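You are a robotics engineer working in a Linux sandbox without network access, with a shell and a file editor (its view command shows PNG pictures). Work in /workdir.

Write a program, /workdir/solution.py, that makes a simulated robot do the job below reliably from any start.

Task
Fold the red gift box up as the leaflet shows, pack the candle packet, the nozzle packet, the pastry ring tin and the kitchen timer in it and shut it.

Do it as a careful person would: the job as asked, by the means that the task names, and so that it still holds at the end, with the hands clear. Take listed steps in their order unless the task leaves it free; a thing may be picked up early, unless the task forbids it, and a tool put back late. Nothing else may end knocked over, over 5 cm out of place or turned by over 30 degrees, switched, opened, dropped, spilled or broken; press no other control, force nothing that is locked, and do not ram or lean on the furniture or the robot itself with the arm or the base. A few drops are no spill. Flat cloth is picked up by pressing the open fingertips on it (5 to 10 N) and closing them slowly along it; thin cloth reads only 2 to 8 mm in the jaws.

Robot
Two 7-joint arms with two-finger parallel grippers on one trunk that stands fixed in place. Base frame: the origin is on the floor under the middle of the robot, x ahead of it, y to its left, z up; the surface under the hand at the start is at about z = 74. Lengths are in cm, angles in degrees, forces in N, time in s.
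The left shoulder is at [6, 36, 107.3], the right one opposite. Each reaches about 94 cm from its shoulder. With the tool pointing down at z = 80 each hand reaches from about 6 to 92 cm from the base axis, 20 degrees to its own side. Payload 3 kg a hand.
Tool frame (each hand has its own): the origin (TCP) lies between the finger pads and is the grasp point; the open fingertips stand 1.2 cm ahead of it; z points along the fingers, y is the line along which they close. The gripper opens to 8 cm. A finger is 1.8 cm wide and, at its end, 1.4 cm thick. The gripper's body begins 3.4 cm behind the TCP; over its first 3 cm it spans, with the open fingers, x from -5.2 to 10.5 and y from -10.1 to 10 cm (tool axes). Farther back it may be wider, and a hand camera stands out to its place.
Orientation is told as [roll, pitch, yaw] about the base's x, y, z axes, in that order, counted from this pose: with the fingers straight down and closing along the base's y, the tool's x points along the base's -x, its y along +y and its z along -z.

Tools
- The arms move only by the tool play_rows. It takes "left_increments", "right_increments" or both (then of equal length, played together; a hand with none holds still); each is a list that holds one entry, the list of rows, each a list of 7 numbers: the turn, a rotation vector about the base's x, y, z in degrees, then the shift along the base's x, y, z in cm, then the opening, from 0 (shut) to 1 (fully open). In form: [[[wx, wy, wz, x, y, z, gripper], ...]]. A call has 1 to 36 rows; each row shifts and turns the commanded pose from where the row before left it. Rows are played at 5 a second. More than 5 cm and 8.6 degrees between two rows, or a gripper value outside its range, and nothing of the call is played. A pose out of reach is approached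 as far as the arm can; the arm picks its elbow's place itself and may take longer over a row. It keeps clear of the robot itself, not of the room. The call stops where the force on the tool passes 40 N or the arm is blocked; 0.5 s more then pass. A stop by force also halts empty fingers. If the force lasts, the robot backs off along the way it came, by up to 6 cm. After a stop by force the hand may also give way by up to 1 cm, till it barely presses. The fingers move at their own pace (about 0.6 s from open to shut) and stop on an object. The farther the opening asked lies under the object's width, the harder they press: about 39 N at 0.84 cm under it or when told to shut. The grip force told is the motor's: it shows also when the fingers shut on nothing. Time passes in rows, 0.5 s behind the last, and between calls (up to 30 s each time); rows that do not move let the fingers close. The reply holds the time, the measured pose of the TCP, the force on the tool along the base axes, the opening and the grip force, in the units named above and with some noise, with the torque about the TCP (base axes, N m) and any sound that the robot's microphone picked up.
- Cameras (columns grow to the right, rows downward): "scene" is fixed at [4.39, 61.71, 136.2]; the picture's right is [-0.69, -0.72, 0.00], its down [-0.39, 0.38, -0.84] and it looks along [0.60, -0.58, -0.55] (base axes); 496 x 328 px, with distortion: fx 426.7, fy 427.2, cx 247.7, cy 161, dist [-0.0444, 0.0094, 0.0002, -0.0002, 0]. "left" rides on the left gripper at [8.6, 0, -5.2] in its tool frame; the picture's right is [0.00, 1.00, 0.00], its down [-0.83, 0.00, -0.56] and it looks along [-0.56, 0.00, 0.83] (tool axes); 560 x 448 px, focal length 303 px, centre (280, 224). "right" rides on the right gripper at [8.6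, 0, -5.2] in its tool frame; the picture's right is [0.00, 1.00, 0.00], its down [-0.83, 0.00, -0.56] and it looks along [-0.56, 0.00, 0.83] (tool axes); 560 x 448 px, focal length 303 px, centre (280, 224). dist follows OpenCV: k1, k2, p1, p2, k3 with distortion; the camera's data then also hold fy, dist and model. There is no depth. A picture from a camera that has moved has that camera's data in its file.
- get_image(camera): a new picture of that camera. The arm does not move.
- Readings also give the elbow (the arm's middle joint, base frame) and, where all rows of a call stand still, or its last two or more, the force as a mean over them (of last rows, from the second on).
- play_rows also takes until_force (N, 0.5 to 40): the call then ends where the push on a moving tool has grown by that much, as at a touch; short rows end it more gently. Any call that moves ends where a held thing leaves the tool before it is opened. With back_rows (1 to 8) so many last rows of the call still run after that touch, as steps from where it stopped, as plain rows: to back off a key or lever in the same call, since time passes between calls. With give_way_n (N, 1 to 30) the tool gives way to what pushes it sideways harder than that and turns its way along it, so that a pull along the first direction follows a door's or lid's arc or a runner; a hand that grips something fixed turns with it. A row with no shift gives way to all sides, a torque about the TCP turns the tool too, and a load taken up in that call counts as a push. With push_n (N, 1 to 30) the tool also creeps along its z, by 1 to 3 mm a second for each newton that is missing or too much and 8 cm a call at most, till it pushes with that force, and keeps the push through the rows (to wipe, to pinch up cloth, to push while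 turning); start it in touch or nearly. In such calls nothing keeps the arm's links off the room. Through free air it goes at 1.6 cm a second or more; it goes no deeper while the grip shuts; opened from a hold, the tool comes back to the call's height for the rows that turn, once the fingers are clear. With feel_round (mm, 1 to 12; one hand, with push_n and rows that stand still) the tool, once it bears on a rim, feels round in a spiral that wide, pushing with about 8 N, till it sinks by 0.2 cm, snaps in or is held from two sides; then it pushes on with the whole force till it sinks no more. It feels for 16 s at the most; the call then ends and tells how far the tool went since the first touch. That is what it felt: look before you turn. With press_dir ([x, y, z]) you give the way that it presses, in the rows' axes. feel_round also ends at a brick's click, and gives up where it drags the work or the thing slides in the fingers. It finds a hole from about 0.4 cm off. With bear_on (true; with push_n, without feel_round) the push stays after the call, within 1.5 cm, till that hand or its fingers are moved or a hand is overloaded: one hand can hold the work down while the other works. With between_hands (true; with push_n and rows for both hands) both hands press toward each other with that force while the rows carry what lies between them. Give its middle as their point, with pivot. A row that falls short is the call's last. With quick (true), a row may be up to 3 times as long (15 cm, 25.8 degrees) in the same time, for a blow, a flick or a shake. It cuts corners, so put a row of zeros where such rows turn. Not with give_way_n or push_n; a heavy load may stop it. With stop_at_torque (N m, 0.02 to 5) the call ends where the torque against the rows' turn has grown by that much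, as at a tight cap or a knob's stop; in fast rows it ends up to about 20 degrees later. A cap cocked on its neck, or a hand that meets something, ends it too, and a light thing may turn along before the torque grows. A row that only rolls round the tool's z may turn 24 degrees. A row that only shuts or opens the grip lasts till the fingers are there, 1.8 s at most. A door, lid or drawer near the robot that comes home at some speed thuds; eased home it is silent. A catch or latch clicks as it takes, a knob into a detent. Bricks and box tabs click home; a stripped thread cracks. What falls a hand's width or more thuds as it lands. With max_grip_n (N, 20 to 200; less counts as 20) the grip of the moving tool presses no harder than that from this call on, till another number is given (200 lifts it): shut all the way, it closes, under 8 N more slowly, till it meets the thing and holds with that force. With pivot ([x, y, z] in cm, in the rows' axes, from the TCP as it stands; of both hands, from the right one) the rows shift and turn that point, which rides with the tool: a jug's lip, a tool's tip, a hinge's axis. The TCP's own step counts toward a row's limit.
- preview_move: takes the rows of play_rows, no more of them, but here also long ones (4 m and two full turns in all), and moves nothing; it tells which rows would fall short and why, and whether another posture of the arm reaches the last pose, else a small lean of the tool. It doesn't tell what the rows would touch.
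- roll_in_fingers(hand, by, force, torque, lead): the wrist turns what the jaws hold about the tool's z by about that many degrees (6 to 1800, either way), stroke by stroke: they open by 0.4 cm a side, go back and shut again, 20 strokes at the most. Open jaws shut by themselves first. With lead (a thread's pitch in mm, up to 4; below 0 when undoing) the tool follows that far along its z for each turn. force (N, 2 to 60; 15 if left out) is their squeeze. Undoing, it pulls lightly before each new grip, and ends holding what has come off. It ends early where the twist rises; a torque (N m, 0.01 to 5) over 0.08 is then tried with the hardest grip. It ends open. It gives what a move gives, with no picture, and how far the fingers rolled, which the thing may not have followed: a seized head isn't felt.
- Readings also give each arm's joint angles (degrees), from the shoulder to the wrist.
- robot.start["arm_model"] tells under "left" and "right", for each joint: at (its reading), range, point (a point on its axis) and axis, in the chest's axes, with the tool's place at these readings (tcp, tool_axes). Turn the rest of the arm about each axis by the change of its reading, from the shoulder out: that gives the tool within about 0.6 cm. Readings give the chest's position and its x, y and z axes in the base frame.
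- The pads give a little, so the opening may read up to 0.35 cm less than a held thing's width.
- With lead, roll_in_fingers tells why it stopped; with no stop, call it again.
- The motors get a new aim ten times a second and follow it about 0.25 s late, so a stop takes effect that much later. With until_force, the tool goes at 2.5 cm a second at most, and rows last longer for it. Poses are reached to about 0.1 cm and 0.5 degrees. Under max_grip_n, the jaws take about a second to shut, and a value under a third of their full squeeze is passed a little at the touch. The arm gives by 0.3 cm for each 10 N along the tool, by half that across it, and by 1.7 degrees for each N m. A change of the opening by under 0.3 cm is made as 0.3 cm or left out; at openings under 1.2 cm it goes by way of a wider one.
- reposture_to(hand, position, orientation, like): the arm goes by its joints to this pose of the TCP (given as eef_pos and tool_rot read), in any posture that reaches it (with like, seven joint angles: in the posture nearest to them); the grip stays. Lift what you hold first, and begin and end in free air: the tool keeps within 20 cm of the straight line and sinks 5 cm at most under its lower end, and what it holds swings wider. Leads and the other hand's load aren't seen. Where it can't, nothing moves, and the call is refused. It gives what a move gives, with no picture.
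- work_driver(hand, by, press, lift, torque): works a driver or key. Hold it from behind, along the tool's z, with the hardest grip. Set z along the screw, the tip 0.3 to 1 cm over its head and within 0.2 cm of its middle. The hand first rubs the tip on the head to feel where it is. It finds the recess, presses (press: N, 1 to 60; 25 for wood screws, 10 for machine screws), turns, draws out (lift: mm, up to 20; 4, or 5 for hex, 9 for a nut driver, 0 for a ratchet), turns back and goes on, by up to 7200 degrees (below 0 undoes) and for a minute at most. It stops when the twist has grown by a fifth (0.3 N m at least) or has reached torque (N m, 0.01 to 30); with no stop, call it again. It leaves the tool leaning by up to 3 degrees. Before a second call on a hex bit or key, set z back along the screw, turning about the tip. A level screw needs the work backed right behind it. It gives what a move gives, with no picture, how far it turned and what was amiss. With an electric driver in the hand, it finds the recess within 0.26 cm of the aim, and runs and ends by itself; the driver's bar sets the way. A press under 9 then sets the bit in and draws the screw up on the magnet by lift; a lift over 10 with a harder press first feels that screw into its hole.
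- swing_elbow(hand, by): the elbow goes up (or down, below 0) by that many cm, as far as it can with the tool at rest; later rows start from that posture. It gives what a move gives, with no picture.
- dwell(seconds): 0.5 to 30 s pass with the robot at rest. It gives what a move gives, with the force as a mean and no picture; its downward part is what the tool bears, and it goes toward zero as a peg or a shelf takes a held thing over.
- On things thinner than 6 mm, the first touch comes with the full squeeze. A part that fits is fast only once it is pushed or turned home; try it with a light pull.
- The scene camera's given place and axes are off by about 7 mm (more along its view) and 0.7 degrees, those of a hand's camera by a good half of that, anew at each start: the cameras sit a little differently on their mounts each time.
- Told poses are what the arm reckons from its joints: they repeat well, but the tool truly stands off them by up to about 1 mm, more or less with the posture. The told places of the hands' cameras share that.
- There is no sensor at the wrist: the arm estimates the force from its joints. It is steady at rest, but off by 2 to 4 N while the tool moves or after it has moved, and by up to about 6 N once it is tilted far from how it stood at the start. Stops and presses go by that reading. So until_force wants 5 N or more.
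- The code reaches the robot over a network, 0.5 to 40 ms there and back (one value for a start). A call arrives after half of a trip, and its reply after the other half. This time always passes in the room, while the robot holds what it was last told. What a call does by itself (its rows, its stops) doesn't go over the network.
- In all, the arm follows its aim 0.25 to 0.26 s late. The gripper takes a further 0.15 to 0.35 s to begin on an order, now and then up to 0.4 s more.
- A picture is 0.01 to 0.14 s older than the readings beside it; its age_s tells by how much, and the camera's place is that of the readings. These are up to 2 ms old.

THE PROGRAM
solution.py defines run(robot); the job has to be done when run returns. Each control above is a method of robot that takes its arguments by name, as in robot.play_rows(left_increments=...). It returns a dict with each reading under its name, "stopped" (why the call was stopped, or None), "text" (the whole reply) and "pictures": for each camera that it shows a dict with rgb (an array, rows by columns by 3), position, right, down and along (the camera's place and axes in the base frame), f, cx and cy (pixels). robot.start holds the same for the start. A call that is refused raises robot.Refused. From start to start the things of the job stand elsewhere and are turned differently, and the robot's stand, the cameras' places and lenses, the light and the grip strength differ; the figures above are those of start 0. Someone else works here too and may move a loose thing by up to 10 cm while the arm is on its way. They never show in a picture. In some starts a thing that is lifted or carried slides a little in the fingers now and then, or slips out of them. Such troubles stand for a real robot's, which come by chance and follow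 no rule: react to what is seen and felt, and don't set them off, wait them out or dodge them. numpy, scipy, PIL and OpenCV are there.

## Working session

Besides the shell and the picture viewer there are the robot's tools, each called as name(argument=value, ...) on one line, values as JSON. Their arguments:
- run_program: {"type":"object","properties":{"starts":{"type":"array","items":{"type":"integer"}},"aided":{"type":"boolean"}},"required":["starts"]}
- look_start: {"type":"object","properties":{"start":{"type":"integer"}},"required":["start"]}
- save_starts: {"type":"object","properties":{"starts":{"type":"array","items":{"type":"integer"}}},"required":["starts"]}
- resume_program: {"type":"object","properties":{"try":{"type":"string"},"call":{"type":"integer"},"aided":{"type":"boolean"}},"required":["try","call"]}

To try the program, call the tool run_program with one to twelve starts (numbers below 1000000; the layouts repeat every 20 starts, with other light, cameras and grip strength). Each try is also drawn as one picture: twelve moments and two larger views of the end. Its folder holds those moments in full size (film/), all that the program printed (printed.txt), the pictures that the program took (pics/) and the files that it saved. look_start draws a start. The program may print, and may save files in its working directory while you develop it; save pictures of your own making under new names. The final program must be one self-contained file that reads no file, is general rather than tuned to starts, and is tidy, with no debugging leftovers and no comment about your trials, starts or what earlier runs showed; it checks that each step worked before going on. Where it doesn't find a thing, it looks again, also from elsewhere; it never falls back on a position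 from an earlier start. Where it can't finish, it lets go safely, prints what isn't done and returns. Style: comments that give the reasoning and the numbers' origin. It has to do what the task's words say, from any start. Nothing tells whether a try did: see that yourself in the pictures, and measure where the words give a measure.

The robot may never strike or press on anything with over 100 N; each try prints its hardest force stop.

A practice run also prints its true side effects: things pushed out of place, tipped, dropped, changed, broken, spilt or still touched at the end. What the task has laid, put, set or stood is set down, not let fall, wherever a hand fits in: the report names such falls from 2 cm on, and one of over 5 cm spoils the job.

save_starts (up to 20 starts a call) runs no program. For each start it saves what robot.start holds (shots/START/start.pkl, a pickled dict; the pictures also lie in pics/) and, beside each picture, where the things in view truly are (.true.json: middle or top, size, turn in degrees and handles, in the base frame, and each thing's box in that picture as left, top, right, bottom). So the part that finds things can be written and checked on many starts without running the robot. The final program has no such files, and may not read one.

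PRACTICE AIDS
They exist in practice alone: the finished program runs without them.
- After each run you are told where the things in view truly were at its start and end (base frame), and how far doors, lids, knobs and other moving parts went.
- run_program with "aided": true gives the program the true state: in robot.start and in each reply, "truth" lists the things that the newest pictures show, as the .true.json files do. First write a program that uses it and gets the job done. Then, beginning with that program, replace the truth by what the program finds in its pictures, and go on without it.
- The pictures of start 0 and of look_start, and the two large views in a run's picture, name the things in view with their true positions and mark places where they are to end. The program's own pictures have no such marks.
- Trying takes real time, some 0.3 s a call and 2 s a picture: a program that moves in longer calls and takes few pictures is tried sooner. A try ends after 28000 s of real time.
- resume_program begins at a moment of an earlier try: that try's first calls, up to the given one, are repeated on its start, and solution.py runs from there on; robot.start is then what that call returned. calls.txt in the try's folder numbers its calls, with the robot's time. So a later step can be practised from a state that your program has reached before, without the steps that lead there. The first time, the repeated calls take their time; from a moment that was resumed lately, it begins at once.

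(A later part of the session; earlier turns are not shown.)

```bash
cd /workdir && cat src/e_vision.py src/e_world.py
```

```text
# ---------------------------------------------------------------------------------------------
# Vision
# ---------------------------------------------------------------------------------------------
class View:
    """A picture with its camera.  `mount` corrects the camera's told place (cm) and axes (degrees)."""

    def __init__(self, picture, mount, robot_balls=()):
        self.rgb = cv2.GaussianBlur(picture['rgb'].astype(np.float32), (0, 0), 0.7)
        self.told = np.array([picture[k] for k in ('right', 'down', 'along')], float).T
        self.told_place = np.array(picture['position'], float)
        self.focus, self.centre = picture['f'], vec(picture['cx'], picture['cy'])
        self.correct(mount)
        red, green, blue = self.rgb.transpose(2, 0, 1)
        # The card's red is over twice its green and blue; the pink packet, the floor and the
        # table stay well under 1.8 times.
        self.red = red > 1.8 * np.maximum(green, blue) + 4
        self.redness = red - green
        hidden = np.zeros(self.red.shape, np.uint8)
        for ball in robot_balls:
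            depth = (ball[:3] - self.place) @ self.axes[:, 2]
            if depth > ball[3] + 1:
                at = self.project(ball[:3])
                size = self.focus * ball[3] * np.linalg.norm(ball[:3] - self.place) / depth ** 2
                if np.abs(at).max() < 2000:
                    cv2.circle(hidden, (int(at[0]), int(at[1])), int(size), 1, -1)
        self.hidden = hidden.astype(bool) & ~self.red
        self.evidence = np.where(self.red, 1.0, np.where(self.hidden, 0.0, -1.0)).astype(np.float32)

    def correct(self, mount):
        self.place = self.told_place + self.told @ mount[:3]
        self.axes = self.told @ cv2.Rodrigues(np.radians(mount[3:]))[0]

    def project(self, points):
        d = (points - self.place) @ self.axes
        return self.centre + self.focus * d[..., :2] / np.maximum(d[..., 2:], 0.5)

    def on_plane(self, pixels, z):
        """Where the rays through the pixels meet a level plane."""
        xy = (np.asarray(pixels, float) - self.centre) / self.focus
        rays = xy @ self.axes[:, :2].T + self.axes[:, 2]
        return self.place + rays * (z - self.place[2]) / np.minimum(rays[..., 2:], -0.05)

    def sample(self, image, pixels):
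        """Interpolated values at an (n, m, 2) array of pixels; NaN outside the picture."""
        x, y = pixels.astype(np.float32).transpose(2, 0, 1)
        return cv2.remap(image, x, y, cv2.INTER_LINEAR, borderValue=(np.nan,) * 3)

    def face(self, frame, points):
        """Points of a panel, on the face that is turned to the camera."""
        R, t = frame
        return (points + UP * np.sign((self.place - t) @ R[:, 2]) * CARD / 2) @ R.T + t

    def silhouette(self, frames):
        mask = np.zeros(self.red.shape, np.uint8)
        for name, panel in PANELS.items():
            corners = self.project(self.face(frames[name], panel[3]))
            cv2.fillPoly(mask, [np.round(corners * 8).astype(np.int32)], 1, shift=3)
        return mask


def _rim(outline, step=0.5):
    """Points along a panel's outline, clear of its corners, and their tangents."""
    points, tangents = [], []
    for a, b in zip(outline, np.roll(outline, -1, 0)):
        n = int(np.linalg.norm(b - a) / step) - 1
        points += [a + (b - a) * (k + 1) / (n + 1) for k in range(n)]
        tangents += [unit(b - a)] * max(n, 0)
    return np.reshape(points, (-1, 3)), np.reshape(tangents, (-1, 3))


RIMS = {name: _rim(panel[3]) for name, panel in PANELS.items()}


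def overlap(views, box):
    """Red pixels that the box would cover, less the other pixels that it would cover."""
    frames = panel_frames(box)
    return sum(float(view.evidence[view.silhouette(frames) > 0].sum()) for view in views)


def rough_fit(views, start, free):
    """Climb to the best overlap, in steps that halve from 4 cm, 12 degrees of yaw, 24 of a crease."""
    def merit(box):
        # A crease has to earn its move, so that one that is out of sight stays put.
        moves = [abs(box[key] - start[key]) if -15 < box[key] < 135 else np.inf for key in free if key not in POSE]
        return overlap(views, box) - 8 * sum(moves)

    box, best = start, merit(start)
    for scale in (1, 0.5, 0.25, 0.12):
        improved = True
        while improved:
            improved = False
            for key, way in product(free, (1, -1)):
                trial = {**box, key: box[key] + way * scale * {'x': 4, 'y': 4, 'yaw': 12}.get(key, 24)}
                score = merit(trial)
                if score > best + 1:
                    box, best, improved = trial, score, True
    return box


def rim_pixels(view, frames, along=0.0):
    return view.project(np.vstack([view.face(frames[name], points + along * tangents)
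                                   for name, (points, tangents) in RIMS.items()]))


def match_edges(view, box, reach):
    """For the rim points on the box's silhouette: the nearby edge of the red area in the picture.

    Returns their indices, their outward normals, the edges' pixels, and how many were in sight.
    """
    frames = panel_frames(box)
    at = rim_pixels(view, frames)
    normal = (rim_pixels(view, frames, 0.1) - at)[:, ::-1] * (1, -1)
    normal /= np.linalg.norm(normal, axis=1, keepdims=True) + 1e-9
    mask = view.silhouette(frames).astype(np.float32)

    def across(image, offsets):
        return view.sample(image, at[:, None] + normal[:, None] * np.asarray(offsets, float)[:, None])

    sides = across(mask, (-2.5, 2.5))
    normal *= np.where(sides[:, :1] < sides[:, 1:], -1, 1)
    on_rim = (across(mask, (-5, -2.5)).min(1) > 0.9) & (across(mask, (2.5, 5, 8)).max(1) < 0.1)
    on_rim &= across(view.hidden.astype(np.float32), (0, 3)).max(1) < 0.1
    offsets = np.arange(-reach, reach + 0.1, 0.5)
    fall = np.nan_to_num(across(view.redness, offsets - 1) - across(view.redness, offsets + 1))
    is_edge = (across(view.evidence, offsets - 2.5) > 0) & (across(view.evidence, offsets + 2.5) < 0)
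    peak = np.where(is_edge, fall, 0).argmax(1)
    near_peak = np.clip(fall, 0, None) ** 2 * (np.abs(offsets - offsets[peak, None]) <= 1.5)
    shift = near_peak @ offsets / (near_peak.sum(1) + 1e-9)
    found = np.flatnonzero(on_rim & is_edge.any(1) & (fall[np.arange(len(at)), peak] > 8))
    return found, normal[found], (at + normal * shift[:, None])[found], int(on_rim.sum())


def fine_fit(views, start, spread, build):
    """Least squares on the silhouette's edges.

    `build` turns the unknowns into a box, `spread` says how far each may be from `start`.
    Returns the unknowns and the share of the rim in sight that lies within 2 pixels of an edge.
    """
    x = np.array(start, float)
    for reach in (9, 7, 5, 4, 3, 3):
        box = build(x)
        matches = [match_edges(view, box, reach) for view in views]

        def misses(unknowns):
            frames = panel_frames(build(unknowns))
            return np.concatenate([((rim_pixels(view, frames)[i] - edge) * normal).sum(1)
                                   for view, (i, normal, edge, _) in zip(views, matches)])

        miss = misses(x)
        J = np.array([(misses(x + 0.02 * e) - miss) / 0.02 for e in np.eye(len(x))]).T
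        # Neighbouring points err together, so each counts as if it were 3 pixels uncertain.
        weight = 1 / (1 + (miss / (0.3 * reach)) ** 2) / 9
        prior = 1 / np.square(spread)
        x -= np.linalg.solve(J.T * weight @ J + np.diag(prior), J.T * weight @ miss + prior * (x - start))
    return x, np.sum(np.abs(misses(x)) < 2) / max(60, sum(m[3] for m in matches))


def fit_box(views, box, expected):
    """The box as the views show it, and the fit's quality.

    `expected` names the creases that have been worked on, with the angles that they should have.
    The fit sets out from there, from the old angles and from half-way between, for a failed fold.
    """
    # The other creases may have crept by a degree or two.
    spread = [{'x': 3, 'y': 3, 'yaw': 8}.get(key, 10 if key in expected else 1.5) for key in box]
    fits = []
    for done in (1, 0, 0.5) if any(abs(box[key] - expected[key]) > 15 for key in expected) else (1,):
        start = {key: old + done * (expected.get(key, old) - old) for key, old in box.items()}
        start = rough_fit(views, start, POSE + tuple(expected))
        x, quality = fine_fit(views, list(start.values()), spread, lambda x: dict(zip(box, x)))
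        fit = dict(zip(box, x))
        fits.append((overlap(views, fit) + 150 * (done == 1), fit, quality))
    return max(fits, key=lambda fit: fit[0])[1:]


def ear_angle(views, box, name):
    """A folded ear lies within the box's outline, but its brown top edge shows against the red."""
    _, hinge, out, outline = PANELS[name]
    top = hinge + np.linspace(1, 3.6, 12)[:, None] * out + outline[2, 0] * U
    below = top - np.sign(outline[2, 0]) * 0.7 * U

    def contrast(angle):
        frame = panel_frames({**box, name: angle})[name]
        lines = [top @ frame[0].T + frame[1]]
        samples = [view.sample(view.evidence, view.project(np.array(lines + [view.face(frame, below)])))
                   for view in views]
        return sum(np.nansum(face - edge) for edge, face in samples)

    angles = np.arange(-15.0, 125)
    return angles[gaussian_filter1d([contrast(angle) for angle in angles], 2.5).argmax()]


def find_blank(views):
    """The flat blank, from the largest red patch on the table; None if there is none."""
    patches = []
    for view in views:
        count, labels, stats, _ = cv2.connectedComponentsWithStats(view.red.astype(np.uint8))
        if count > 1:
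            pixels = np.argwhere(labels == 1 + stats[1:, cv2.CC_STAT_AREA].argmax())[:, ::-1]
            patches.append(view.on_plane(pixels[::7], TABLE + CARD)[:, :2])
    points = max(patches, key=len, default=())
    if len(points) < 500:
        return None
    long_way = np.linalg.eigh(np.cov(points.T))[1][:, 1]
    # The middle of the blank's area lies 6.5 cm from the base's middle, toward the lid.
    guesses = [flat_box(*(points.mean(0) + 6.5 * d), wrap(heading(d) - 90)) for d in (long_way, -long_way)]
    return max((rough_fit(views, guess, POSE) for guess in guesses), key=lambda box: overlap(views, box))


def calibrate(views, box):
    """Fit the blank and both cameras' mounts together; `views` maps a hand to its views.

    The blank is flat, of known shape and seen with the wrists turned differently, which fixes all
    six errors of a mount.  The task puts them near 0.4 cm and 0.4 degrees.
    """
    def build(x):
        for hand, mount in zip(HANDS, (x[3:9], x[9:])):
            for view in views[hand]:
                view.correct(mount)
        return flat_box(*x[:3])

    x, quality = fine_fit(views['left'] + views['right'], [box[key] for key in POSE] + [0] * 12,
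                          [3, 3, 8] + [0.4] * 12, build)
    return build(x), {'left': x[3:9], 'right': x[9:]}, quality


Good = namedtuple('Good', 'hue length width band')
# Hue in degrees, size in cm, and the heights between which the colour makes the outline: the tin's
# body is grey under its lid, and the timer is widest at its waist.
GOODS = {'candle packet': Good(218, 6.6, 4.2, (0, 2.1)), 'nozzle packet': Good(337, 6.2, 4.4, (0, 2.1)),
         'pastry ring tin': Good(130, 5.3, 5.3, (1.3, 2)), 'kitchen timer': Good(46, 5.55, 5.55, (1.1, 1.5))}
THICK = 2.1                                 # all four are as high as this, to a millimetre
FLOOR = 0.35                                # the tray's floor and the box's lie this high
LYING = FLOOR + THICK / 2                   # the height of a good's middle there
Sighting = namedtuple('Sighting', 'p R miss')       # a good's middle, its axes, the fit's miss in cm
COMPASS = np.c_[cos(np.arange(0, 360, 15)), sin(np.arange(0, 360, 15))]


def is_round(name):
    return GOODS[name].length == GOODS[name].width


def corners(name, p, R, band=(0, THICK)):
    """A good's outline at two heights above its underside, the upper one first."""
    good = GOODS[name]
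    shape = COMPASS if is_round(name) else np.array([(1, 1), (-1, 1), (-1, -1), (1, -1)])
    outline = shape * (good.length / 2, good.width / 2)
    return np.vstack([np.c_[outline, np.full(len(shape), z - THICK / 2)] for z in band[::-1]]) @ R.T + p


def patches(view, name):
    """For each patch of the good's colour and about its size: its place and its extent in pixels."""
    hue, saturation, value = cv2.cvtColor(view.rgb, cv2.COLOR_RGB2HSV).transpose(2, 0, 1)
    # The higher saturation parts a good from a tinted table; the lower one takes in a lamp's glare.
    for least in (0.3, 0.12):
        mask = ((np.abs(wrap(hue - GOODS[name].hue)) < 13) & (saturation > least) & (value > 30)).astype(np.uint8)
        mask = cv2.morphologyEx(cv2.medianBlur(mask, 3), cv2.MORPH_CLOSE, np.ones((5, 5), np.uint8))
        for contour in cv2.findContours(mask, cv2.RETR_EXTERNAL, cv2.CHAIN_APPROX_NONE)[0]:
            pixels = contour[:, 0].astype(float)
            middle = view.on_plane(pixels.mean(0), TABLE + LYING)
            scale = ((middle - view.place) @ view.axes[:, 2]) / view.focus
            whole = pixels.min() > 0 and np.all(pixels.max(0) < np.subtract(mask.shape[::-1], 1))
            if whole and 2.5 < np.ptp(pixels, axis=0).max() * scale < 12 and cv2.contourArea(contour) * scale ** 2 > 3:
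                yield middle, (pixels @ COMPASS.T).max(0) + 0.5


def fit_good(name, outlines, middle, tilts=((),)):
    """The pose that fits the good to its patch's extent in each view: level, or from these tilts on.

    The unknowns are x, y, yaw, the patch's bleed in pixels, the rise over the floor and two tilts.
    """
    def pose(x):
        x = np.r_[x, 0, 0]
        return (vec(x[0], x[1], TABLE + LYING + x[4]),
                turn(UP, x[2]) @ turn(U, x[5]) @ turn(V, x[6]))

    def misses(x):
        p, R = pose(x)
        points = corners(name, p, R, GOODS[name].band)
        sunk = min(corners(name, p, R)[:, 2].min() - TABLE + 0.1, 0)        # nothing lies below the table top
        return np.concatenate([((view.project(points) @ COMPASS.T).max(0) + x[3] - extent)
                               * ((p - view.place) @ view.axes[:, 2]) / view.focus for view, extent in outlines]
                              + [(0.1 * x[3], (0.1 if len(outlines) > 1 else 5) * x[4], 3 * sunk)])

    yaws = (0, 90) if is_round(name) else (0, 45, 90, 135)
    best = min((least_squares(misses, (*middle[:2], yaw, 0, 0, *tilt), x_scale='jac', max_nfev=25)
                for yaw, tilt in product(yaws, tilts)), key=lambda fit: fit.cost)
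    return Sighting(*pose(best.x), np.sqrt(np.mean(best.fun ** 2)))


def find_good(views, name, may_tilt=False):
    """The good, as the patches of its colour that are most like it show it; None if there are none."""
    choices = [([(view, extent) for view, (_, extent) in zip(views, choice)], choice[0][0])
               for choice in product(*(patches(view, name) for view in views))
               if np.ptp([middle for middle, _ in choice], axis=0).max() < 5]
    if not choices:
        return None
    seen, choice = min(((fit_good(name, *choice), choice) for choice in choices), key=lambda fit: fit[0].miss)
    # A level good fits to about 0.04 cm.  After a slip it may lean on something or stand on edge.
    if may_tilt:
        tilted = fit_good(name, *choice, tilts=((30, 0), (-30, 0), (0, 30), (0, -30), (80, 0), (-80, 0), (0, 80)))
        if tilted.miss < min(0.65 * seen.miss, seen.miss - 0.025):
            seen = tilted
    # Heights are only good to half a centimetre, so a low good is taken to lie on the floor.
    if seen.p[2] < TABLE + LYING + 0.5 and seen.R[2, 2] > cos(6):
        seen = seen._replace(p=vec(*seen.p[:2], TABLE + LYING))
    return seen if seen.miss < 0.9 else None


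class Room:
    """The table's front edge, and a map in 1 cm cells of the things that stand on the table."""
    X, Y = np.arange(15.0, 110), np.arange(-80.0, 60)

    def __init__(self, views, box, goods):
        cells = np.dstack([*np.meshgrid(self.X, self.Y, indexing='ij'), np.full((self.X.size, self.Y.size), TABLE)])
        changes, seen, bare = [], [], []
        for view in views:
            pixels = view.project(cells)
            off_blank = distance_transform_edt(view.silhouette(panel_frames(box)) == 0)
            # Bare table is the smooth area round the blank.  The faintest outline of a thing, the
            # leaflet's, changes the brightness by 6 % a pixel, the grain by under 1 %.
            colour = np.log(cv2.GaussianBlur(view.rgb, (0, 0), 1.3) + 1)
            smooth = np.hypot(*np.gradient(colour, axis=(0, 1))).max(2) < 0.025
            areas = cv2.connectedComponents((smooth & ~view.hidden).astype(np.uint8), connectivity=4)[1]
            around = np.bincount(areas[(off_blank > 4) & (off_blank < 9)], minlength=areas.max() + 1)
            table = (around > 0.1 * around.sum())[areas] & (areas > 0) | (off_blank < 5)
            bare.append(view.sample(table.astype(np.float32), pixels) > 0.5)
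            seen.append(view.sample(view.hidden.astype(np.float32), pixels) == 0)
            colour = view.sample(np.where((off_blank < 5)[..., None], np.nan, colour), pixels)
            changes.append(np.abs(colour[2:] - colour[:-2]).sum(2))
        # The robot stands square to the table: the edge is the last row, short of the blank's middle,
        # along three quarters of which the colour changes by more than the table's own mottling.
        rows = [(x, np.percentile(row[row > 0], 25)) for x, row in zip(self.X[1:], np.hstack(changes))
                if x < box['x'] - 8 and np.sum(row > 0) > 40]
        self.edge = max((x for x, change in rows if change > 0.1), default=box['x'] - 10)
        # A cell is taken where no camera sees bare table; an unseen cell is like the nearest seen one.
        bare = np.any(bare, 0) | (cells[..., 0] < self.edge + 2)
        taken = binary_opening(np.any(seen, 0) & ~bare, np.ones((3, 3)))
        taken = distance_transform_edt(~taken) < distance_transform_edt(~bare)
        # The tray reaches 16 cm from the goods' middle and stands 2.5 cm high with them.  All else is
        # taken to rise like the leaflet, which leans back by 33 degrees and is 27 cm high.
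        on_tray = np.linalg.norm(cells - np.mean(goods, 0), axis=2) < 18
        self.heights = taken * np.where(on_tray, 2.5, np.minimum(1 + 1.6 * distance_transform_edt(taken), 27))
        self.mind(0)

    def mind(self, height):
        """Keep clear of the things that are higher than this."""
        heights = np.where(self.heights > height, self.heights, 0)
        self.distances = distance_transform_edt(np.arange(45) >= heights[..., None])

    def distance(self, points):
        """From the nearest thing; the map errs by about 1 cm on the safe side."""
        cells = np.moveaxis(points - (self.X[0], self.Y[0], TABLE), -1, 0)
        return map_coordinates(self.distances, cells, order=1, mode='nearest')

    def clearance(self, balls):
        """Of an arm's balls from the things, and from the unknown room beyond 90 cm to either side."""
        return (np.minimum(self.distance(balls[..., :3]), 90 - np.abs(balls[..., 1])) - balls[..., 3]).min()

    def leeway(self, box):
        """Least distance of the box, with its lid laid flat, from the things on the table."""
        frames = panel_frames(dict(box, back=0, lid=0))
        return self.distance(np.vstack([RIMS[name][0][::3] @ R.T + t for name, (R, t) in frames.items()])).min()

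    def bears(self, box):
        """Whether the box stands on the table as far as the root of its lid, where hands press."""
        R, t = box_frame(box)
        return min((R @ (u, v, 0) + t)[0] for u in (-SIDE_U, SIDE_U) for v in (WALL_V, -19)) > self.edge
```

```bash
cd /workdir && cat dry.py && cat st.py && cat /tmp/w.py; for s in 3 11; do echo "--- $s"; grep -v '^    #' runs/074_start$s/log.txt | cut -c1-190 | tail -22; done
```

```text
"""dry run of the planner and all motions on the kinematic stand-in"""
import sys,glob,pickle,time,fake
exec(''.join(open(f).read() for f in sorted(glob.glob('/workdir/src/[a-k]_*.py'))))
np.set_printoptions(precision=1,suppress=True,linewidth=200)
rooms=pickle.load(open('/workdir/ex/rooms.pkl','rb'))
class Dry(Job):
    def look(s,expected): s.box.update(expected)
    def view(s,hand): return None
    def confirm(s,*a): pass
    goods={}
    clicks=property(lambda s:2,lambda s,v:None)
    def touch(s,hand,pose,force,step=0): s.go(hand,pose); return .6 if abs(pose.p[2]-.6)<.05 and pose.opening==0 else 0
    def pinch(s,*a): pass
    def bear_on(s,*a): pass
    def expect(s,c,t):
        if 'free way' in t and sys._getframe(1).f_locals['gap']<1.5: print('      route',t[-10:],round(sys._getframe(1).f_locals['gap'],1),sys._getframe(3).f_code.co_name)
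        Job.expect(s,c or 'is not felt' in t,t)
_best=best_plan; SV=[]
def best_plan(job,motion,variants,places):
    t=time.time(); p=_best(job,motion,variants,places)
    if motion is watch and p.variant and len(variants)>2: SV.append([i for i,v in enumerate(variants) if v is p.variant][0])
    if len(places)>1 or p.score<3 or motion is slide_box:
        print('  %-12s n=%d score %.1f'%(motion.__name__,len(places),p.score),p.place and vec(*[p.place[k] for k in POSE]),p.variant and {k:(round(float(v)) if isinstance(v,float) else v) for k,v in p.variant.items() if k not in('place','peaks','force','peak','right')},'%.1fs'%(time.time()-t))
    return p
def survey(job):
    d,b,G=rooms[I]; job.together(step=4, **{hand: [pose] for hand, pose in overview(job).items()}); job.room=Room.__new__(Room); job.room.__dict__.update(d); job.box=dict(b); perform(job,close_up); leave(job); inspect(job)
    print('== layout',I,vec(*[b[k] for k in POSE]),'edge',job.room.edge)
STEPS=(('s',survey),)+STEPS[1:6]+(('p',lambda job: make_room(job,shut_lid,options(lean=(10, 16, 22)))),)+STEPS[7:]
RealJob=Job
for I in map(int,sys.argv[1:]):
    f=fake.Fake(I); job=Dry(f); t=time.time()
    try:
        for n,st in STEPS: st(job)
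    except Trouble as e: print('FAILED',e)
    f.report(1.5,2); print('cpu %.0f'%(time.time()-t),SV); SV.clear()
"""job from a saved state, on the kinematic stand-in"""
import sys,glob,pickle,time,fake
exec(''.join(open(f).read() for f in sorted(glob.glob('/workdir/src/[a-k]_*.py'))))
np.set_printoptions(precision=1,suppress=True,linewidth=200)
def load(folder,n,cls=Job):
    d,reply,T,first=pickle.load(open('/workdir/runs/%s/state%d.pkl'%(folder,n),'rb')); job=cls.__new__(cls); job.__dict__.update(d)
    f=fake.Fake(int(folder.split('start')[1])%20)
    for h in HANDS: f.put(h,reply[h+'_joint angles']); a=Arm.__new__(Arm); a.__dict__.update(d['arms'][h]); job.arms[h]=a; job.aims[h]=Pose(*d['aims'][h])
    job.robot,job.reply=f,reply; job.goods={k:Sighting(*v) for k,v in d['goods'].items()}
    job.room=Room.__new__(Room); job.room.__dict__.update({k:(v.astype(float) if isinstance(v,np.ndarray) else v) for k,v in pickle.load(open('/workdir/runs/%s/room.pkl'%folder,'rb')).items()})
    return job
def where(job):
    B={h:job.arms[h].balls(job.joints(h))[0] for h in HANDS}
    G=np.linalg.norm(B['left'][:,None,:3]-B['right'][None,:,:3],axis=2)-B['left'][:,3:]-B['right'][:,3]; G[ARM_BALLS:,ARM_BALLS:]=99
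    i,j=np.unravel_index(G.argmin(),G.shape); return 'gap %.1f L%d R%d'%(G.min(),i,j),B['left'][i],B['right'][j],job.joints('left')[0].round(),job.joints('right')[0].round()
exec(open('/workdir/st.py').read())
job=load('074_start3',93)
print(vec(*[job.box[k] for k in POSE]))
path=rehearse(job,watch,dict(right=END_VIEW))
for h in HANDS:
    w=ways(job,h,path,[job.box])[0]; print(h,job.in_room(path[0][h]).p,[(round(x[0],1),x[2].round()) for x in w[:2]])
places=[dict(job.box,x=x,y=y,yaw=yaw) for yaw in (-30,0,30,60) for x in (45,55,65,75) for y in (-42,-34,-26,-18,-10)]
def table(motion,variants,hand):
    s=np.max([[max([x[0] for x in w]+[0]) for w in ways(job,hand,rehearse(job,motion,v),places)] for v in variants],0)
    print(s.reshape(4,20).round().astype(int))
job.room.clearance=lambda b:9
print('left'); table(watch,[dict(right=END_VIEW)],'left')
print('right'); table(watch,[dict(right=END_VIEW),dict(right=shifted(END_VIEW,8*V))],'right')
def berths(job,camera):
    poses=[tool((u,v,1.2),axes(-UP,camera*U),6) for u,v in ((3.3,-1),(-3.3,-1),(-3.3,2.5),(3.3,2.5))]
    job.enter(left=at_height(poses[0],16)); job.go('left',*poses)
print('berths'); table(berths,options(camera=(-1,1)),'left')
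--- 3
== #0 find the things
== #20 fold up the sides
#20 t22 lift_side  score 4.0 [ 58.8 -26.3 -27.9] bite=0.5 side=near lean=22 worker=left 
  #49 inspect q0.98 err [-0.1   0.12  0.25] NS=16.3/22.8
#49 t70 stand_side  score 2.3 [ 58.9 -26.5 -28.8] peak=131.0 side=near lean=14 worker=right 
  #73 inspect q0.98 err [-0.03  0.08 -0.48] NS=73.5/73.6 NFE=-0.3/0.0 NBE=-1.1/0.0
#73 t114 stand_side PLACE score 4.0 [ 58. -38. -15.] peak=153.98 side=near lean=22 worker=right 
#73 t114 slide_box  score 4.0 [ 59.  -26.5 -28.5] lean=0 camera=1 hand=right 
#87 t144 watch_from_above  score 4.0 [ 58. -38. -15.] {} 
  #93 make_room q0.95 err [0.21 0.1  0.26] fr=-2.4/0.0 to=1.1/-0.1 in=4.4/0.1 ba=-0.9/-0.0 li=1.3/0.0 fl=-0.1/0.0 NS=75.3/73.6 FS=-2.4/0.0 NFE=0.8/0.0 FFE=0.9/0.0 NBE=2.6/0.0 FBE=0.4/0.1 NW=
stand_side broken off: the arms cannot reach for watch
#93 t152 watch_from_above  score 4.0 [ 58.2 -38.  -14.7] {} 
  #96 attempt q0.98 err [0.35 0.04 0.06] fr=-5.7/0.0 to=4.6/-0.1 in=6.1/0.1 ba=-1.3/-0.0 li=1.8/0.0 fl=0.5/0.0 NS=74.4/73.6 FS=-4.6/0.0 NFE=-0.2/0.0 FFE=1.1/0.0 NBE=2.8/0.0 FBE=0.9/0.1 NW=-6
FAILED the arms cannot reach for watch
--- 11
  #1089 locate nozzle miss 0.07 err [-0.08 -0.16  0.4 ] yaw 1 tilt 0/0 at [-0.03 18.86  1.4 ]
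#1089 t1642 carry  score 0.0 None None 
packing the nozzle packet: the arms cannot reach for carry
  #1098 inspect q0.94 err [-0.07 -0.16 -0.2 ] to=89.1/79.8 in=90.0/99.3
  #1117 locate candle miss 0.05 err [-0.1  -0.13  0.  ] yaw -0 tilt 0/0 at [-18.85  26.93   1.4 ]
#1117 t1677 carry  score 0.0 None None 
packing the candle packet: the arms cannot reach for carry
  #1127 inspect q0.93 err [-0.08 -0.15 -0.1 ] to=89.1/79.8 in=90.0/99.3
  #1140 locate pastry miss 0.02 err [-0.08 -0.11  0.  ] yaw 0 tilt 0/0 at [-11.03  26.28   1.4 ]
#1140 t1703 carry  score 0.0 None None 
packing the pastry ring tin: the arms cannot reach for carry
  #1149 inspect q0.94 err [-0.07 -0.12 -0.07] to=89.1/79.8 in=90.0/99.3
  #1162 locate kitche miss 0.04 err [-0.06 -0.12  0.  ] yaw 0 tilt 0/0 at [-17.59  40.42   1.4 ]
#1162 t1728 carry  score 0.0 None None 
packing the kitchen timer: the arms cannot reach for carry
  #1171 inspect q0.94 err [-0.04 -0.11 -0.09] to=89.1/79.8 in=90.0/99.3
  #1184 locate nozzle NONE
  #1201 locate nozzle miss 0.07 err [-0.11 -0.14  0.4 ] yaw 1 tilt 0/0 at [-0.09 18.9   1.4 ]
#1201 t1776 carry  score 0.0 None None 
packing the nozzle packet: the arms cannot reach for carry
  #1210 inspect q0.93 err [-0.07 -0.13 -0.06] to=89.1/79.8 in=90.0/99.3
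FAILED could not pack the nozzle packet
```

```bash
cd /workdir && grep -v '^    #' runs/074_start2/log.txt | cut -c1-200
```

```text
== #0 find the things
== #19 fold up the sides
#19 t22 lift_side  score 4.0 [ 60.6 -11.3 -15. ] bite=0.5 side=near lean=22 worker=left 
  #48 inspect q1.00 err [-0.06  0.02  0.36] NS=26.5/22.4
#48 t71 stand_side  score 4.0 [ 60.7 -11.4 -15.6] peak=131.0 side=near lean=22 worker=left 
  #70 inspect q1.00 err [-0.04 -0.04  0.33] NS=74.7/74.7 NFE=-0.2/0.0 NBE=0.1/0.0
#70 t112 stand_side  score 4.0 [ 60.7 -11.4 -15.7] peak=151.63 side=near lean=22 worker=left 
  #92 inspect q0.99 err [-0.03 -0.01  0.08] NS=85.5/85.7 NFE=-8.5/-8.1 NBE=-8.2/-8.3
#92 t147 lift_side PLACE score 4.0 [ 55. -10.   0.] bite=0.5 side=far lean=22 worker=left 
#92 t147 slide_box  score 4.0 [ 60.7 -11.5 -15.9] lean=0 camera=1 hand=right 
  #110 inspect q0.99 err [-0.11 -0.    0.07] 
#110 t178 lift_side  score 4.0 [ 55.  -10.    0.1] bite=0.5 side=far lean=22 worker=left 
  #139 inspect q0.99 err [-0.05 -0.07 -0.27] FS=24.1/23.6
#139 t227 stand_side  score 4.0 [ 54.8 -10.1   0.7] peak=154.25 side=far lean=22 worker=left 
  #162 inspect q0.99 err [ 0.01  0.   -0.24] FS=83.2/83.6 FFE=-4.2/-4.2 FBE=-5.0/-4.5
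== #162 fold in the ears
#162 t266 fold_ears  score 4.0 [ 54.8 -10.1   0.8] worker=right peaks={'far': 152, 'near': 152} lean=20 tilt=0 
  #187 inspect q0.99 err [-0.01 -0.06 -0.22] NS=85.8/86.0 FS=80.8/81.1 NBE=82.4/84.1 FBE=82.2/81.6
       FBE 83.0
       NBE 86.0
#187 t317 fold_ears  score 4.0 [ 54.8 -10.1   0.8] worker=left peaks={'far': 143, 'near': 143} lean=20 tilt=0 
  #212 inspect q0.99 err [-0.03 -0.07 -0.28] NS=86.2/86.2 FS=80.3/80.5 NFE=76.6/79.8 FFE=76.8/77.6
       FFE 79.0
       NFE 81.0
== #212 fold and lock the front wall
#212 t369 lift_front PLACE score 4.0 [ 55. -14.   0.] bite=0.5 lean=20 camera=-1 
#212 t369 slide_box  score 4.0 [ 54.8 -10.1   0.7] lean=0 camera=1 hand=right 
  #229 inspect q1.00 err [-0.02 -0.1   0.01] 
#229 t397 lift_front  score 4.0 [ 55.1 -14.    0. ] bite=0.5 lean=20 camera=-1 
  #264 inspect q1.00 err [-0.   -0.04 -0.16] fr=22.2/19.1 to=7.9/17.4 in=5.8/1.4
#264 t462 close_front  score 4.0 [ 55.1 -14.1  -0.2] lean=20 camera=-1 
   #286 heard: click, click
  #297 inspect q0.99 err [ 0.   -0.1  -0.16] fr=88.6/89.4 to=88.5/90.8 in=90.0/88.3 NS=88.9/89.3 FS=89.1/89.3 NFE=89.5/89.6 FFE=89.6/89.6
  #300 inspect q0.99 err [-0.01 -0.11 -0.11] 
== #300 fold up the back wall
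#300 t519 roll_tray  score 4.0 [ 55.1 -14.3  -0.1] lean=20 camera=-1 hand=right 
  #323 inspect q0.95 err [-0.01 -0.11 -0.39] ba=36.4/35.8 li=-1.3/-0.8
== #323 fold the wings and the flap
#323 t568 twist_tab  score 4.0 [ 55.2 -14.6  -0.4] name=near wing lean=64 camera=1 holder_camera=-1 
  #353 inspect q0.96 err [-0.02 -0.09 -0.52] to=89.0/85.6 in=90.0/93.5 ba=37.5/36.7 li=-2.6/-1.8 NW=51.4/52.1
#353 t620 twist_tab  score 4.0 [ 55.2 -14.8  -0.5] name=far wing lean=64 camera=-1 holder_camera=-1 
  #385 inspect q0.95 err [-0.07 -0.14  0.2 ] to=89.0/85.2 in=90.0/94.0 ba=37.6/36.7 li=-2.4/-1.1 FW=50.5/52.1
#385 t675 twist_tab  score 3.2 [ 55.1 -14.9  -0.8] name=flap lean=0 camera=-1 holder_camera=1 
  #414 inspect q0.95 err [ 0.03 -0.14  0.22] to=89.0/84.7 in=90.0/94.4 ba=36.5/36.0 li=-0.6/-0.7 fl=49.4/51.2
#414 t726 stand_wings  score 4.0 [ 55.2 -15.   -0.8] peaks={'far': 156, 'near': 156} tilt=13 
  #449 inspect q0.95 err [ 0.04 -0.05  0.22] to=89.0/84.7 in=90.0/94.4 ba=13.5/14.3 li=1.1/-0.4 NW=90.9/92.2 FW=91.5/91.4
#449 t800 roll_tray  score 4.0 [ 55.2 -15.1  -0.8] lean=20 camera=-1 hand=right 
  #472 inspect q0.94 err [-0.03 -0.14  0.02] to=89.0/83.2 in=90.0/95.9 ba=37.3/36.8 li=-0.6/-0.9
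== #472 pack the goods
  #481 locate pastry miss 0.03 err [ 0.09 -0.1   0.  ] yaw -0 tilt 0/0 at [ 2.65 32.69  1.4 ]
#481 t861 carry  score 4.0 [ 55.3 -15.3  -1. ] name=pastry ring tin camera=-1 (5.3, np.True_)
  #501 locate pastry miss 0.07 err [0.08 0.05 0.1 ] yaw -0 tilt 0/0 at [ 3.53 -0.95  1.4 ]
  #501 pack q0.95 err [ 0.09 -0.06  0.14] to=89.0/83.2 in=90.0/95.9
#501 t897 push_back  score 4.0 [ 55.4 -15.3  -0.9] name=pastry ring tin end=-4.6 camera=-1 
  #515 locate pastry miss 0.15 err [-0.05  0.06  0.1 ] yaw -0 tilt 0/0 at [ 3.43 -4.53  1.4 ]
  #515 pack q0.91 err [ 0.11 -0.09  0.22] to=89.0/83.2 in=90.0/95.9
  #521 locate nozzle miss 0.08 err [ 0.08 -0.01  0.  ] yaw 0 tilt 0/0 at [15.96 29.8   1.4 ]
#521 t926 carry  score 4.0 [ 55.4 -14.8  -0.8] name=nozzle packet camera=-1 (4.4, np.True_)
  #542 locate nozzle miss 0.09 err [ 0.1  -0.01  0.1 ] yaw -0 tilt 0/0 at [-3.09 -1.46  1.4 ]
  #542 pack q0.94 err [0.11 0.01 0.28] to=89.0/83.2 in=90.0/95.9
#542 t961 push_back  score 4.0 [ 55.4 -14.8  -0.7] name=nozzle packet end=-5.05 camera=-1 
  #556 locate nozzle miss 0.07 err [-0.03 -0.01  0.1 ] yaw -0 tilt 0/0 at [-3.37 -5.06  1.4 ]
  #556 pack q0.79 err [ 0.05 -0.02 -0.19] to=89.0/83.2 in=90.0/95.9
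  #564 locate candle miss 0.05 err [ 0.12 -0.1   0.  ] yaw 0 tilt 0/0 at [ 3.96 39.42  1.4 ]
#564 t996 carry  score 4.0 [ 55.3 -14.3  -1.2] name=candle packet camera=-1 (4.2, np.True_)
  #584 locate candle miss 0.10 err [ 0.05 -0.    0.1 ] yaw 0 tilt 0/0 at [2.96 2.08 1.4 ]
  #584 pack q0.97 err [ 0.16 -0.06 -0.12] to=89.1/83.2 in=90.0/95.9
  #590 locate kitche miss 0.02 err [ 0.1  -0.01  0.  ] yaw -0 tilt 0/0 at [17.2  37.19  1.4 ]
#590 t1036 carry  score 4.0 [ 55.4 -14.4  -1.1] name=kitchen timer camera=-1 (5.55, np.True_)
  #610 locate kitche miss 0.03 err [ 0.07 -0.09  0.  ] yaw 0 tilt 0/0 at [-3.53  1.79  1.4 ]
  #610 pack q0.94 err [ 0.08 -0.15 -0.33] to=89.0/83.2 in=90.0/95.9
  #625 inspect q0.94 err [ 0.02 -0.17 -0.53] to=89.0/83.2 in=90.0/95.9
== #625 shut the box
#625 t1088 shut_lid PLACE score 4.0 [ 58. -18. -15.] lean=10 
#625 t1088 slide_box  score 4.0 [ 55.2 -14.4  -1.5] lean=0 camera=1 hand=right 
  #646 inspect q0.95 err [-0.01 -0.08 -0.11] to=89.0/83.2 in=90.0/95.9
#646 t1138 shut_lid  score 4.0 [ 58.1 -17.9 -15.1] lean=10 
  #678 inspect q0.98 err [-0.01 -0.08 -0.14] to=89.0/83.2 in=90.0/95.9 ba=88.4/87.5 li=92.8/93.1 fl=88.0/86.6 NBE=86.3/89.4 FBE=83.7/89.5
== #678 END keep 0.56 clicks 2
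```

```bash
cd /workdir && cp /tmp/w.py w.py && time python w.py; for s in 11 14 17 0; do echo "--- $s"; grep -E 'PLACE|pack the goods' runs/074_start$s/log.txt | cut -c1-150; done
```

```text
--- 11
#92 t148 lift_side PLACE score 4.0 [ 47. -34.  30.] bite=0.5 side=far lean=22 worker=left 
#366 t634 twist_tab PLACE score 4.0 [ 47. -26.  15.] name=near wing lean=64 camera=1 holder_camera=-1 
#412 t718 twist_tab PLACE score 4.0 [ 47. -26.   0.] name=far wing lean=64 camera=-1 holder_camera=-1 
#487 t851 stand_wings PLACE score 4.0 [ 44. -26.   0.] peaks={'far': 154, 'near': 154} tilt=20 
== #567 pack the goods
#567 t1018 shut_lid PLACE score 4.0 [ 56. -34. -15.] lean=10 
--- 14
#318 t552 twist_tab PLACE score 4.0 [ 50. -18. -15.] name=far wing lean=64 camera=-1 holder_camera=-1 
#395 t694 stand_wings PLACE score 4.0 [ 56. -14. -15.] peaks={'far': 156, 'near': 156} tilt=13 
== #472 pack the goods
#472 t850 shut_lid PLACE score 4.0 [ 56. -30. -15.] lean=10 
--- 17
#121 t194 stand_side PLACE score 4.0 [ 52. -38.   0.] peak=153.48 side=far lean=22 worker=right 
#187 t320 fold_ears PLACE score 4.0 [ 52. -30.   0.] worker=left peaks={'far': 142, 'near': 142} lean=20 tilt=0 
#351 t627 twist_tab PLACE score 4.0 [ 55. -26. -15.] name=far wing lean=64 camera=-1 holder_camera=-1 
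#427 t759 stand_wings PLACE score 4.0 [ 55. -18. -15.] peaks={'far': 155, 'near': 155} tilt=20 
== #508 pack the goods
#508 t926 shut_lid PLACE score 4.0 [ 55. -34. -15.] lean=10 
--- 0
#91 t144 lift_side PLACE score 4.0 [ 60. -14.  15.] bite=0.5 side=far lean=22 worker=left 
#335 t587 twist_tab PLACE score 4.0 [ 57. -10.   0.] name=far wing lean=64 camera=-1 holder_camera=-1 
== #473 pack the goods
#473 t851 shut_lid PLACE score 4.0 [ 60. -14. -15.] lean=10 Traceback (most recent call last):
  File "/workdir/w.py", line 2, in <module>
    job=load('074_start3',93)
  File "<string>", line 6, in load
FileNotFoundError: [Errno 2] No such file or directory: '/workdir/runs/074_start3/state93.pkl'

real	0m0.563s
user	0m0.607s
sys	0m0.061s
```

```bash
cd /workdir && ls runs/074_start3/*.pkl; sed -i "s/job=load('074_start3',93)/job=load('074_start3',73); job.box.update(x=58,y=-38,yaw=-15)/" w.py && time python w.py
```

```text
runs/074_start3/goods.pkl
runs/074_start3/looks.pkl
runs/074_start3/room.pkl
runs/074_start3/state0.pkl
runs/074_start3/state20.pkl
runs/074_start3/state49.pkl
runs/074_start3/state73.pkl
[ 58. -38. -15.]
left [ 61.7 -24.3 101.2] []
right [ 51.2 -63.3 101.2] [(np.float64(4.0), array([ 64., -48., -87., 122., -42.,  69., -77.])), (np.float64(4.0), array([ 63., -37., -90., 123., -31.,  63., -85.]))]
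left
[[3 4 4 4 4 0 0 4 4 4 0 0 0 4 4 0 0 0 0 0]
 [4 4 4 4 4 4 4 4 4 4 0 3 4 4 4 0 0 0 4 4]
 [4 4 4 4 4 4 4 4 4 4 0 4 4 4 4 0 0 4 4 4]
 [4 4 4 4 4 4 4 4 4 4 0 4 4 4 4 0 0 4 4 4]]
right
[[4 4 3 3 3 4 4 4 4 4 4 4 4 4 4 4 4 4 4 4]
 [4 4 4 4 4 4 4 4 4 4 4 4 4 4 4 4 4 4 4 4]
 [4 4 4 4 4 4 4 4 4 4 4 4 4 4 4 0 0 0 0 0]
 [4 4 4 4 4 4 4 4 4 4 0 2 4 3 0 0 0 0 0 0]]
berths
[[0 0 4 4 4 0 0 0 4 4 0 0 0 0 4 0 0 0 0 0]
 [0 0 4 4 4 0 0 0 4 4 0 0 0 0 4 0 0 0 0 0]
 [0 0 4 4 4 0 0 0 4 4 0 0 0 0 4 0 0 0 0 0]
 [0 0 4 4 4 0 0 0 4 4 0 0 0 0 4 0 0 0 0 0]]
real	0m2.815s
user	0m2.861s
sys	0m0.123s
```

```bash
cd /workdir && grep -h -B8 -A6 'held thing' runs/074_start11/log.txt | cut -c1-230 | head -40; echo; grep -h -A14 'close_front  score' runs/074_start0/log.txt | cut -c1-200 | tail -5; grep -h -B8 -A8 'close_front broken' runs/074_start0/log.txt | cut -c1-200; ls runs/074_start11; head -c 600 runs/074_start11/calls.txt
```

```text
    #260 FS=84 fr=88 to=32 in=7 [46.9 -34.3 29.0] L(4.80 7.36 8.10|0 -0 2) R(-0.15 -2.60 1.11|-0 -0 20)
    #261 FS=84 fr=91 to=58 in=11 [46.9 -34.3 29.0] L(4.89 5.54 6.35|1 3 2) R(-0.17 -2.60 1.11|-1 -0 21)
    #262 FS=84 fr=91 to=58 in=10 [47.0 -34.4 29.0] L(4.87 5.51 6.37|1 -0 3) R(-0.20 -14.35 6.35|-0 1 1)
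    #263 FS=86 fr=89 to=76 in=12 [47.0 -34.4 29.0] L(4.89 5.36 5.56|1 -0 2) R(-0.23 -14.35 6.35|-1 1 1)
    #264 FS=88 fr=86 to=80 in=9 [47.4 -35.2 29.0] L(4.86 7.70 5.60|-0 -0 1) R(-0.19 -13.46 6.35|-1 1 1)
    #265 FS=90 fr=88 to=97 in=39 [47.1 -34.6 29.0] L(4.85 7.07 3.03|1 -1 2) R(-0.21 -14.13 6.35|-1 1 1)
    #266 FS=90 fr=88 to=97 in=50 [46.9 -34.3 30.0] L(4.95 6.67 1.52|1 -0 2) R(-0.44 -14.48 6.35|-1 1 1)
    #267 FS=90 fr=89 to=97 in=62 [47.1 -34.8 29.0] L(4.89 7.30 1.46|-2 -1 2) R(-0.12 -13.96 6.35|-1 0 1)
   #267 stopped in row 1 (left hand): the held thing left the tool; the commanded pose is now the measured one
close_front broken off: stopped in row 1 (left hand): the held thing left the tool; the commanded pose is now the measured one
  #279 inspect q0.95 err [-0.06 -0.05 -0.51] fr=49.2/48.8 to=53.7/55.0 in=28.3/29.1 NS=85.2/85.5 FS=85.1/85.3 NFE=79.0/83.3 FFE=76.9/83.0 FBE=84.0/80.7
#279 t491 close_front  score 4.0 [ 46.7 -34.1  32.5] lean=20 camera=1 
    #287  fr=49 to=55 in=29 [46.8 -34.1 33.0]  R(-0.21 -16.34 1.51|-0 0 1)
    #288  fr=49 to=55 in=29 [46.8 -34.1 33.0]  R(-0.26 -16.29 0.65|1 -0 2)
    #289  fr=49 to=55 in=29 [46.8 -34.1 33.0]  R(-0.26 -16.28 0.59|-0 1 26)
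    #290 FS=85 fr=49 to=55 in=29 [46.8 -34.1 33.0] L(4.98 8.69 4.22|2 -1 0) R(-0.26 -16.28 0.59|-0 1 26)

    #264 FS=87 fr=85 to=79 in=12 [60.0 -15.1 15.0] L(4.90 7.72 5.62|-4 -2 -1) R(-0.22 -13.64 6.10|1 0 2)
    #265 FS=90 fr=88 to=97 in=40 [59.9 -14.7 15.0] L(4.96 7.24 3.16|-3 -1 3) R(-0.24 -14.06 6.10|0 1 2)
    #266 FS=90 fr=88 to=97 in=52 [59.8 -14.2 16.0] L(5.02 6.87 1.60|-3 1 2) R(-0.51 -14.54 6.10|1 1 2)
    #267 FS=88 fr=90 to=72 in=108 [59.8 -14.3 16.0] L(5.00 7.88 1.55|-2 -0 0) R(-0.49 -14.45 6.10|1 1 2)
    #268 FS=88 fr=90 to=72 in=108 [59.7 -14.3 16.0] L(5.07 7.87 1.55|-3 0 0) R(-0.39 -14.48 6.10|1 1 1)
    #263 FS=86 fr=89 to=74 in=13 [59.8 -14.2 15.0] L(4.82 5.35 5.69|-3 0 -1) R(-0.26 -14.56 6.10|0 1 1)
    #264 FS=87 fr=85 to=79 in=12 [60.0 -15.1 15.0] L(4.90 7.72 5.62|-4 -2 -1) R(-0.22 -13.64 6.10|1 0 2)
    #265 FS=90 fr=88 to=97 in=40 [59.9 -14.7 15.0] L(4.96 7.24 3.16|-3 -1 3) R(-0.24 -14.06 6.10|0 1 2)
    #266 FS=90 fr=88 to=97 in=52 [59.8 -14.2 16.0] L(5.02 6.87 1.60|-3 1 2) R(-0.51 -14.54 6.10|1 1 2)
    #267 FS=88 fr=90 to=72 in=108 [59.8 -14.3 16.0] L(5.00 7.88 1.55|-2 -0 0) R(-0.49 -14.45 6.10|1 1 2)
    #268 FS=88 fr=90 to=72 in=108 [59.7 -14.3 16.0] L(5.07 7.87 1.55|-3 0 0) R(-0.39 -14.48 6.10|1 1 1)
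    #269 FS=89 fr=89 to=86 in=93 [59.7 -14.3 16.0] L(5.00 7.95 0.69|-3 -0 -3) R(-0.41 -14.47 6.12|-1 1 0)
   #269 heard: click, click | stopped in row 6 (left hand): the force on the tool passed its limit at 40 N (the readings are from after the stop); the commanded pose is
close_front broken off: stopped in row 6 (left hand): the force on the tool passed its limit at 40 N (the readings are from after the stop); the commanded pose is now the measured one
  #281 inspect q0.95 err [-0.05 -0.06 -0.45] fr=104.8/89.4 to=20.5/86.1 in=13.2/93.0 NS=88.7/89.0 FS=88.6/89.0 NFE=83.9/89.6 FFE=83.9/89.6
  #284 inspect q0.99 err [-0.07 -0.04 -0.47] 
== #284 fold up the back wall
#284 t491 roll_tray  score 4.0 [ 59.6 -14.3  15.5] lean=20 camera=-1 hand=right 
  #307 inspect q0.95 err [-0.09 -0.09  0.22] to=89.0/84.7 in=90.0/94.4 ba=36.6/35.9 li=-1.1/-0.9
== #307 fold the wings and the flap
#307 t538 twist_tab  score 4.0 [ 59.7 -14.5  15.2] name=near wing lean=64 camera=1 holder_camera=-1 
  #335 inspect q0.95 err [ 0.01 -0.04 -0.02] to=89.0/84.2 in=90.0/94.9 ba=37.4/35.9 li=-1.9/-0.6 NW=50.7/51.8
calls.txt
film
film.png
goods.pkl
log.txt
looks.pkl
pics
printed.txt
room.pkl
solution.py
state0.pkl
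state139.pkl
state162.pkl
state187.pkl
state19.pkl
state212.pkl
state247.pkl
state279.pkl
state307.pkl
state343.pkl
state366.pkl
state412.pkl
state460.pkl
state48.pkl
state487.pkl
state540.pkl
state567.pkl
state70.pkl
state92.pkl
1 1.6 s play_rows
2 1.6 s get_image
3 1.6 s get_image
4 4.4 s reposture_to
5 6.0 s reposture_to
6 7.5 s reposture_to
7 8.2 s play_rows
8 9.5 s play_rows
9 9.6 s get_image
10 9.6 s get_image
11 10.9 s play_rows
12 12.8 s reposture_to
13 14.7 s reposture_to
14 16.6 s reposture_to
15 18.5 s reposture_to
16 19.2 s play_rows
17 19.2 s get_image
18 19.2 s get_image
19 20.0 s play_rows
20 22.1 s reposture_to
21 23.7 s reposture_to
22 25.3 s reposture_to
23 26.8 s play_rows
24 28.5 s play_rows
25 28.5 s get_image
26 28.6 s get_image
27 30.4 s play_rows
28 31.9 s play_rows
29 33.7 s play_rows
30 35.4 s
```

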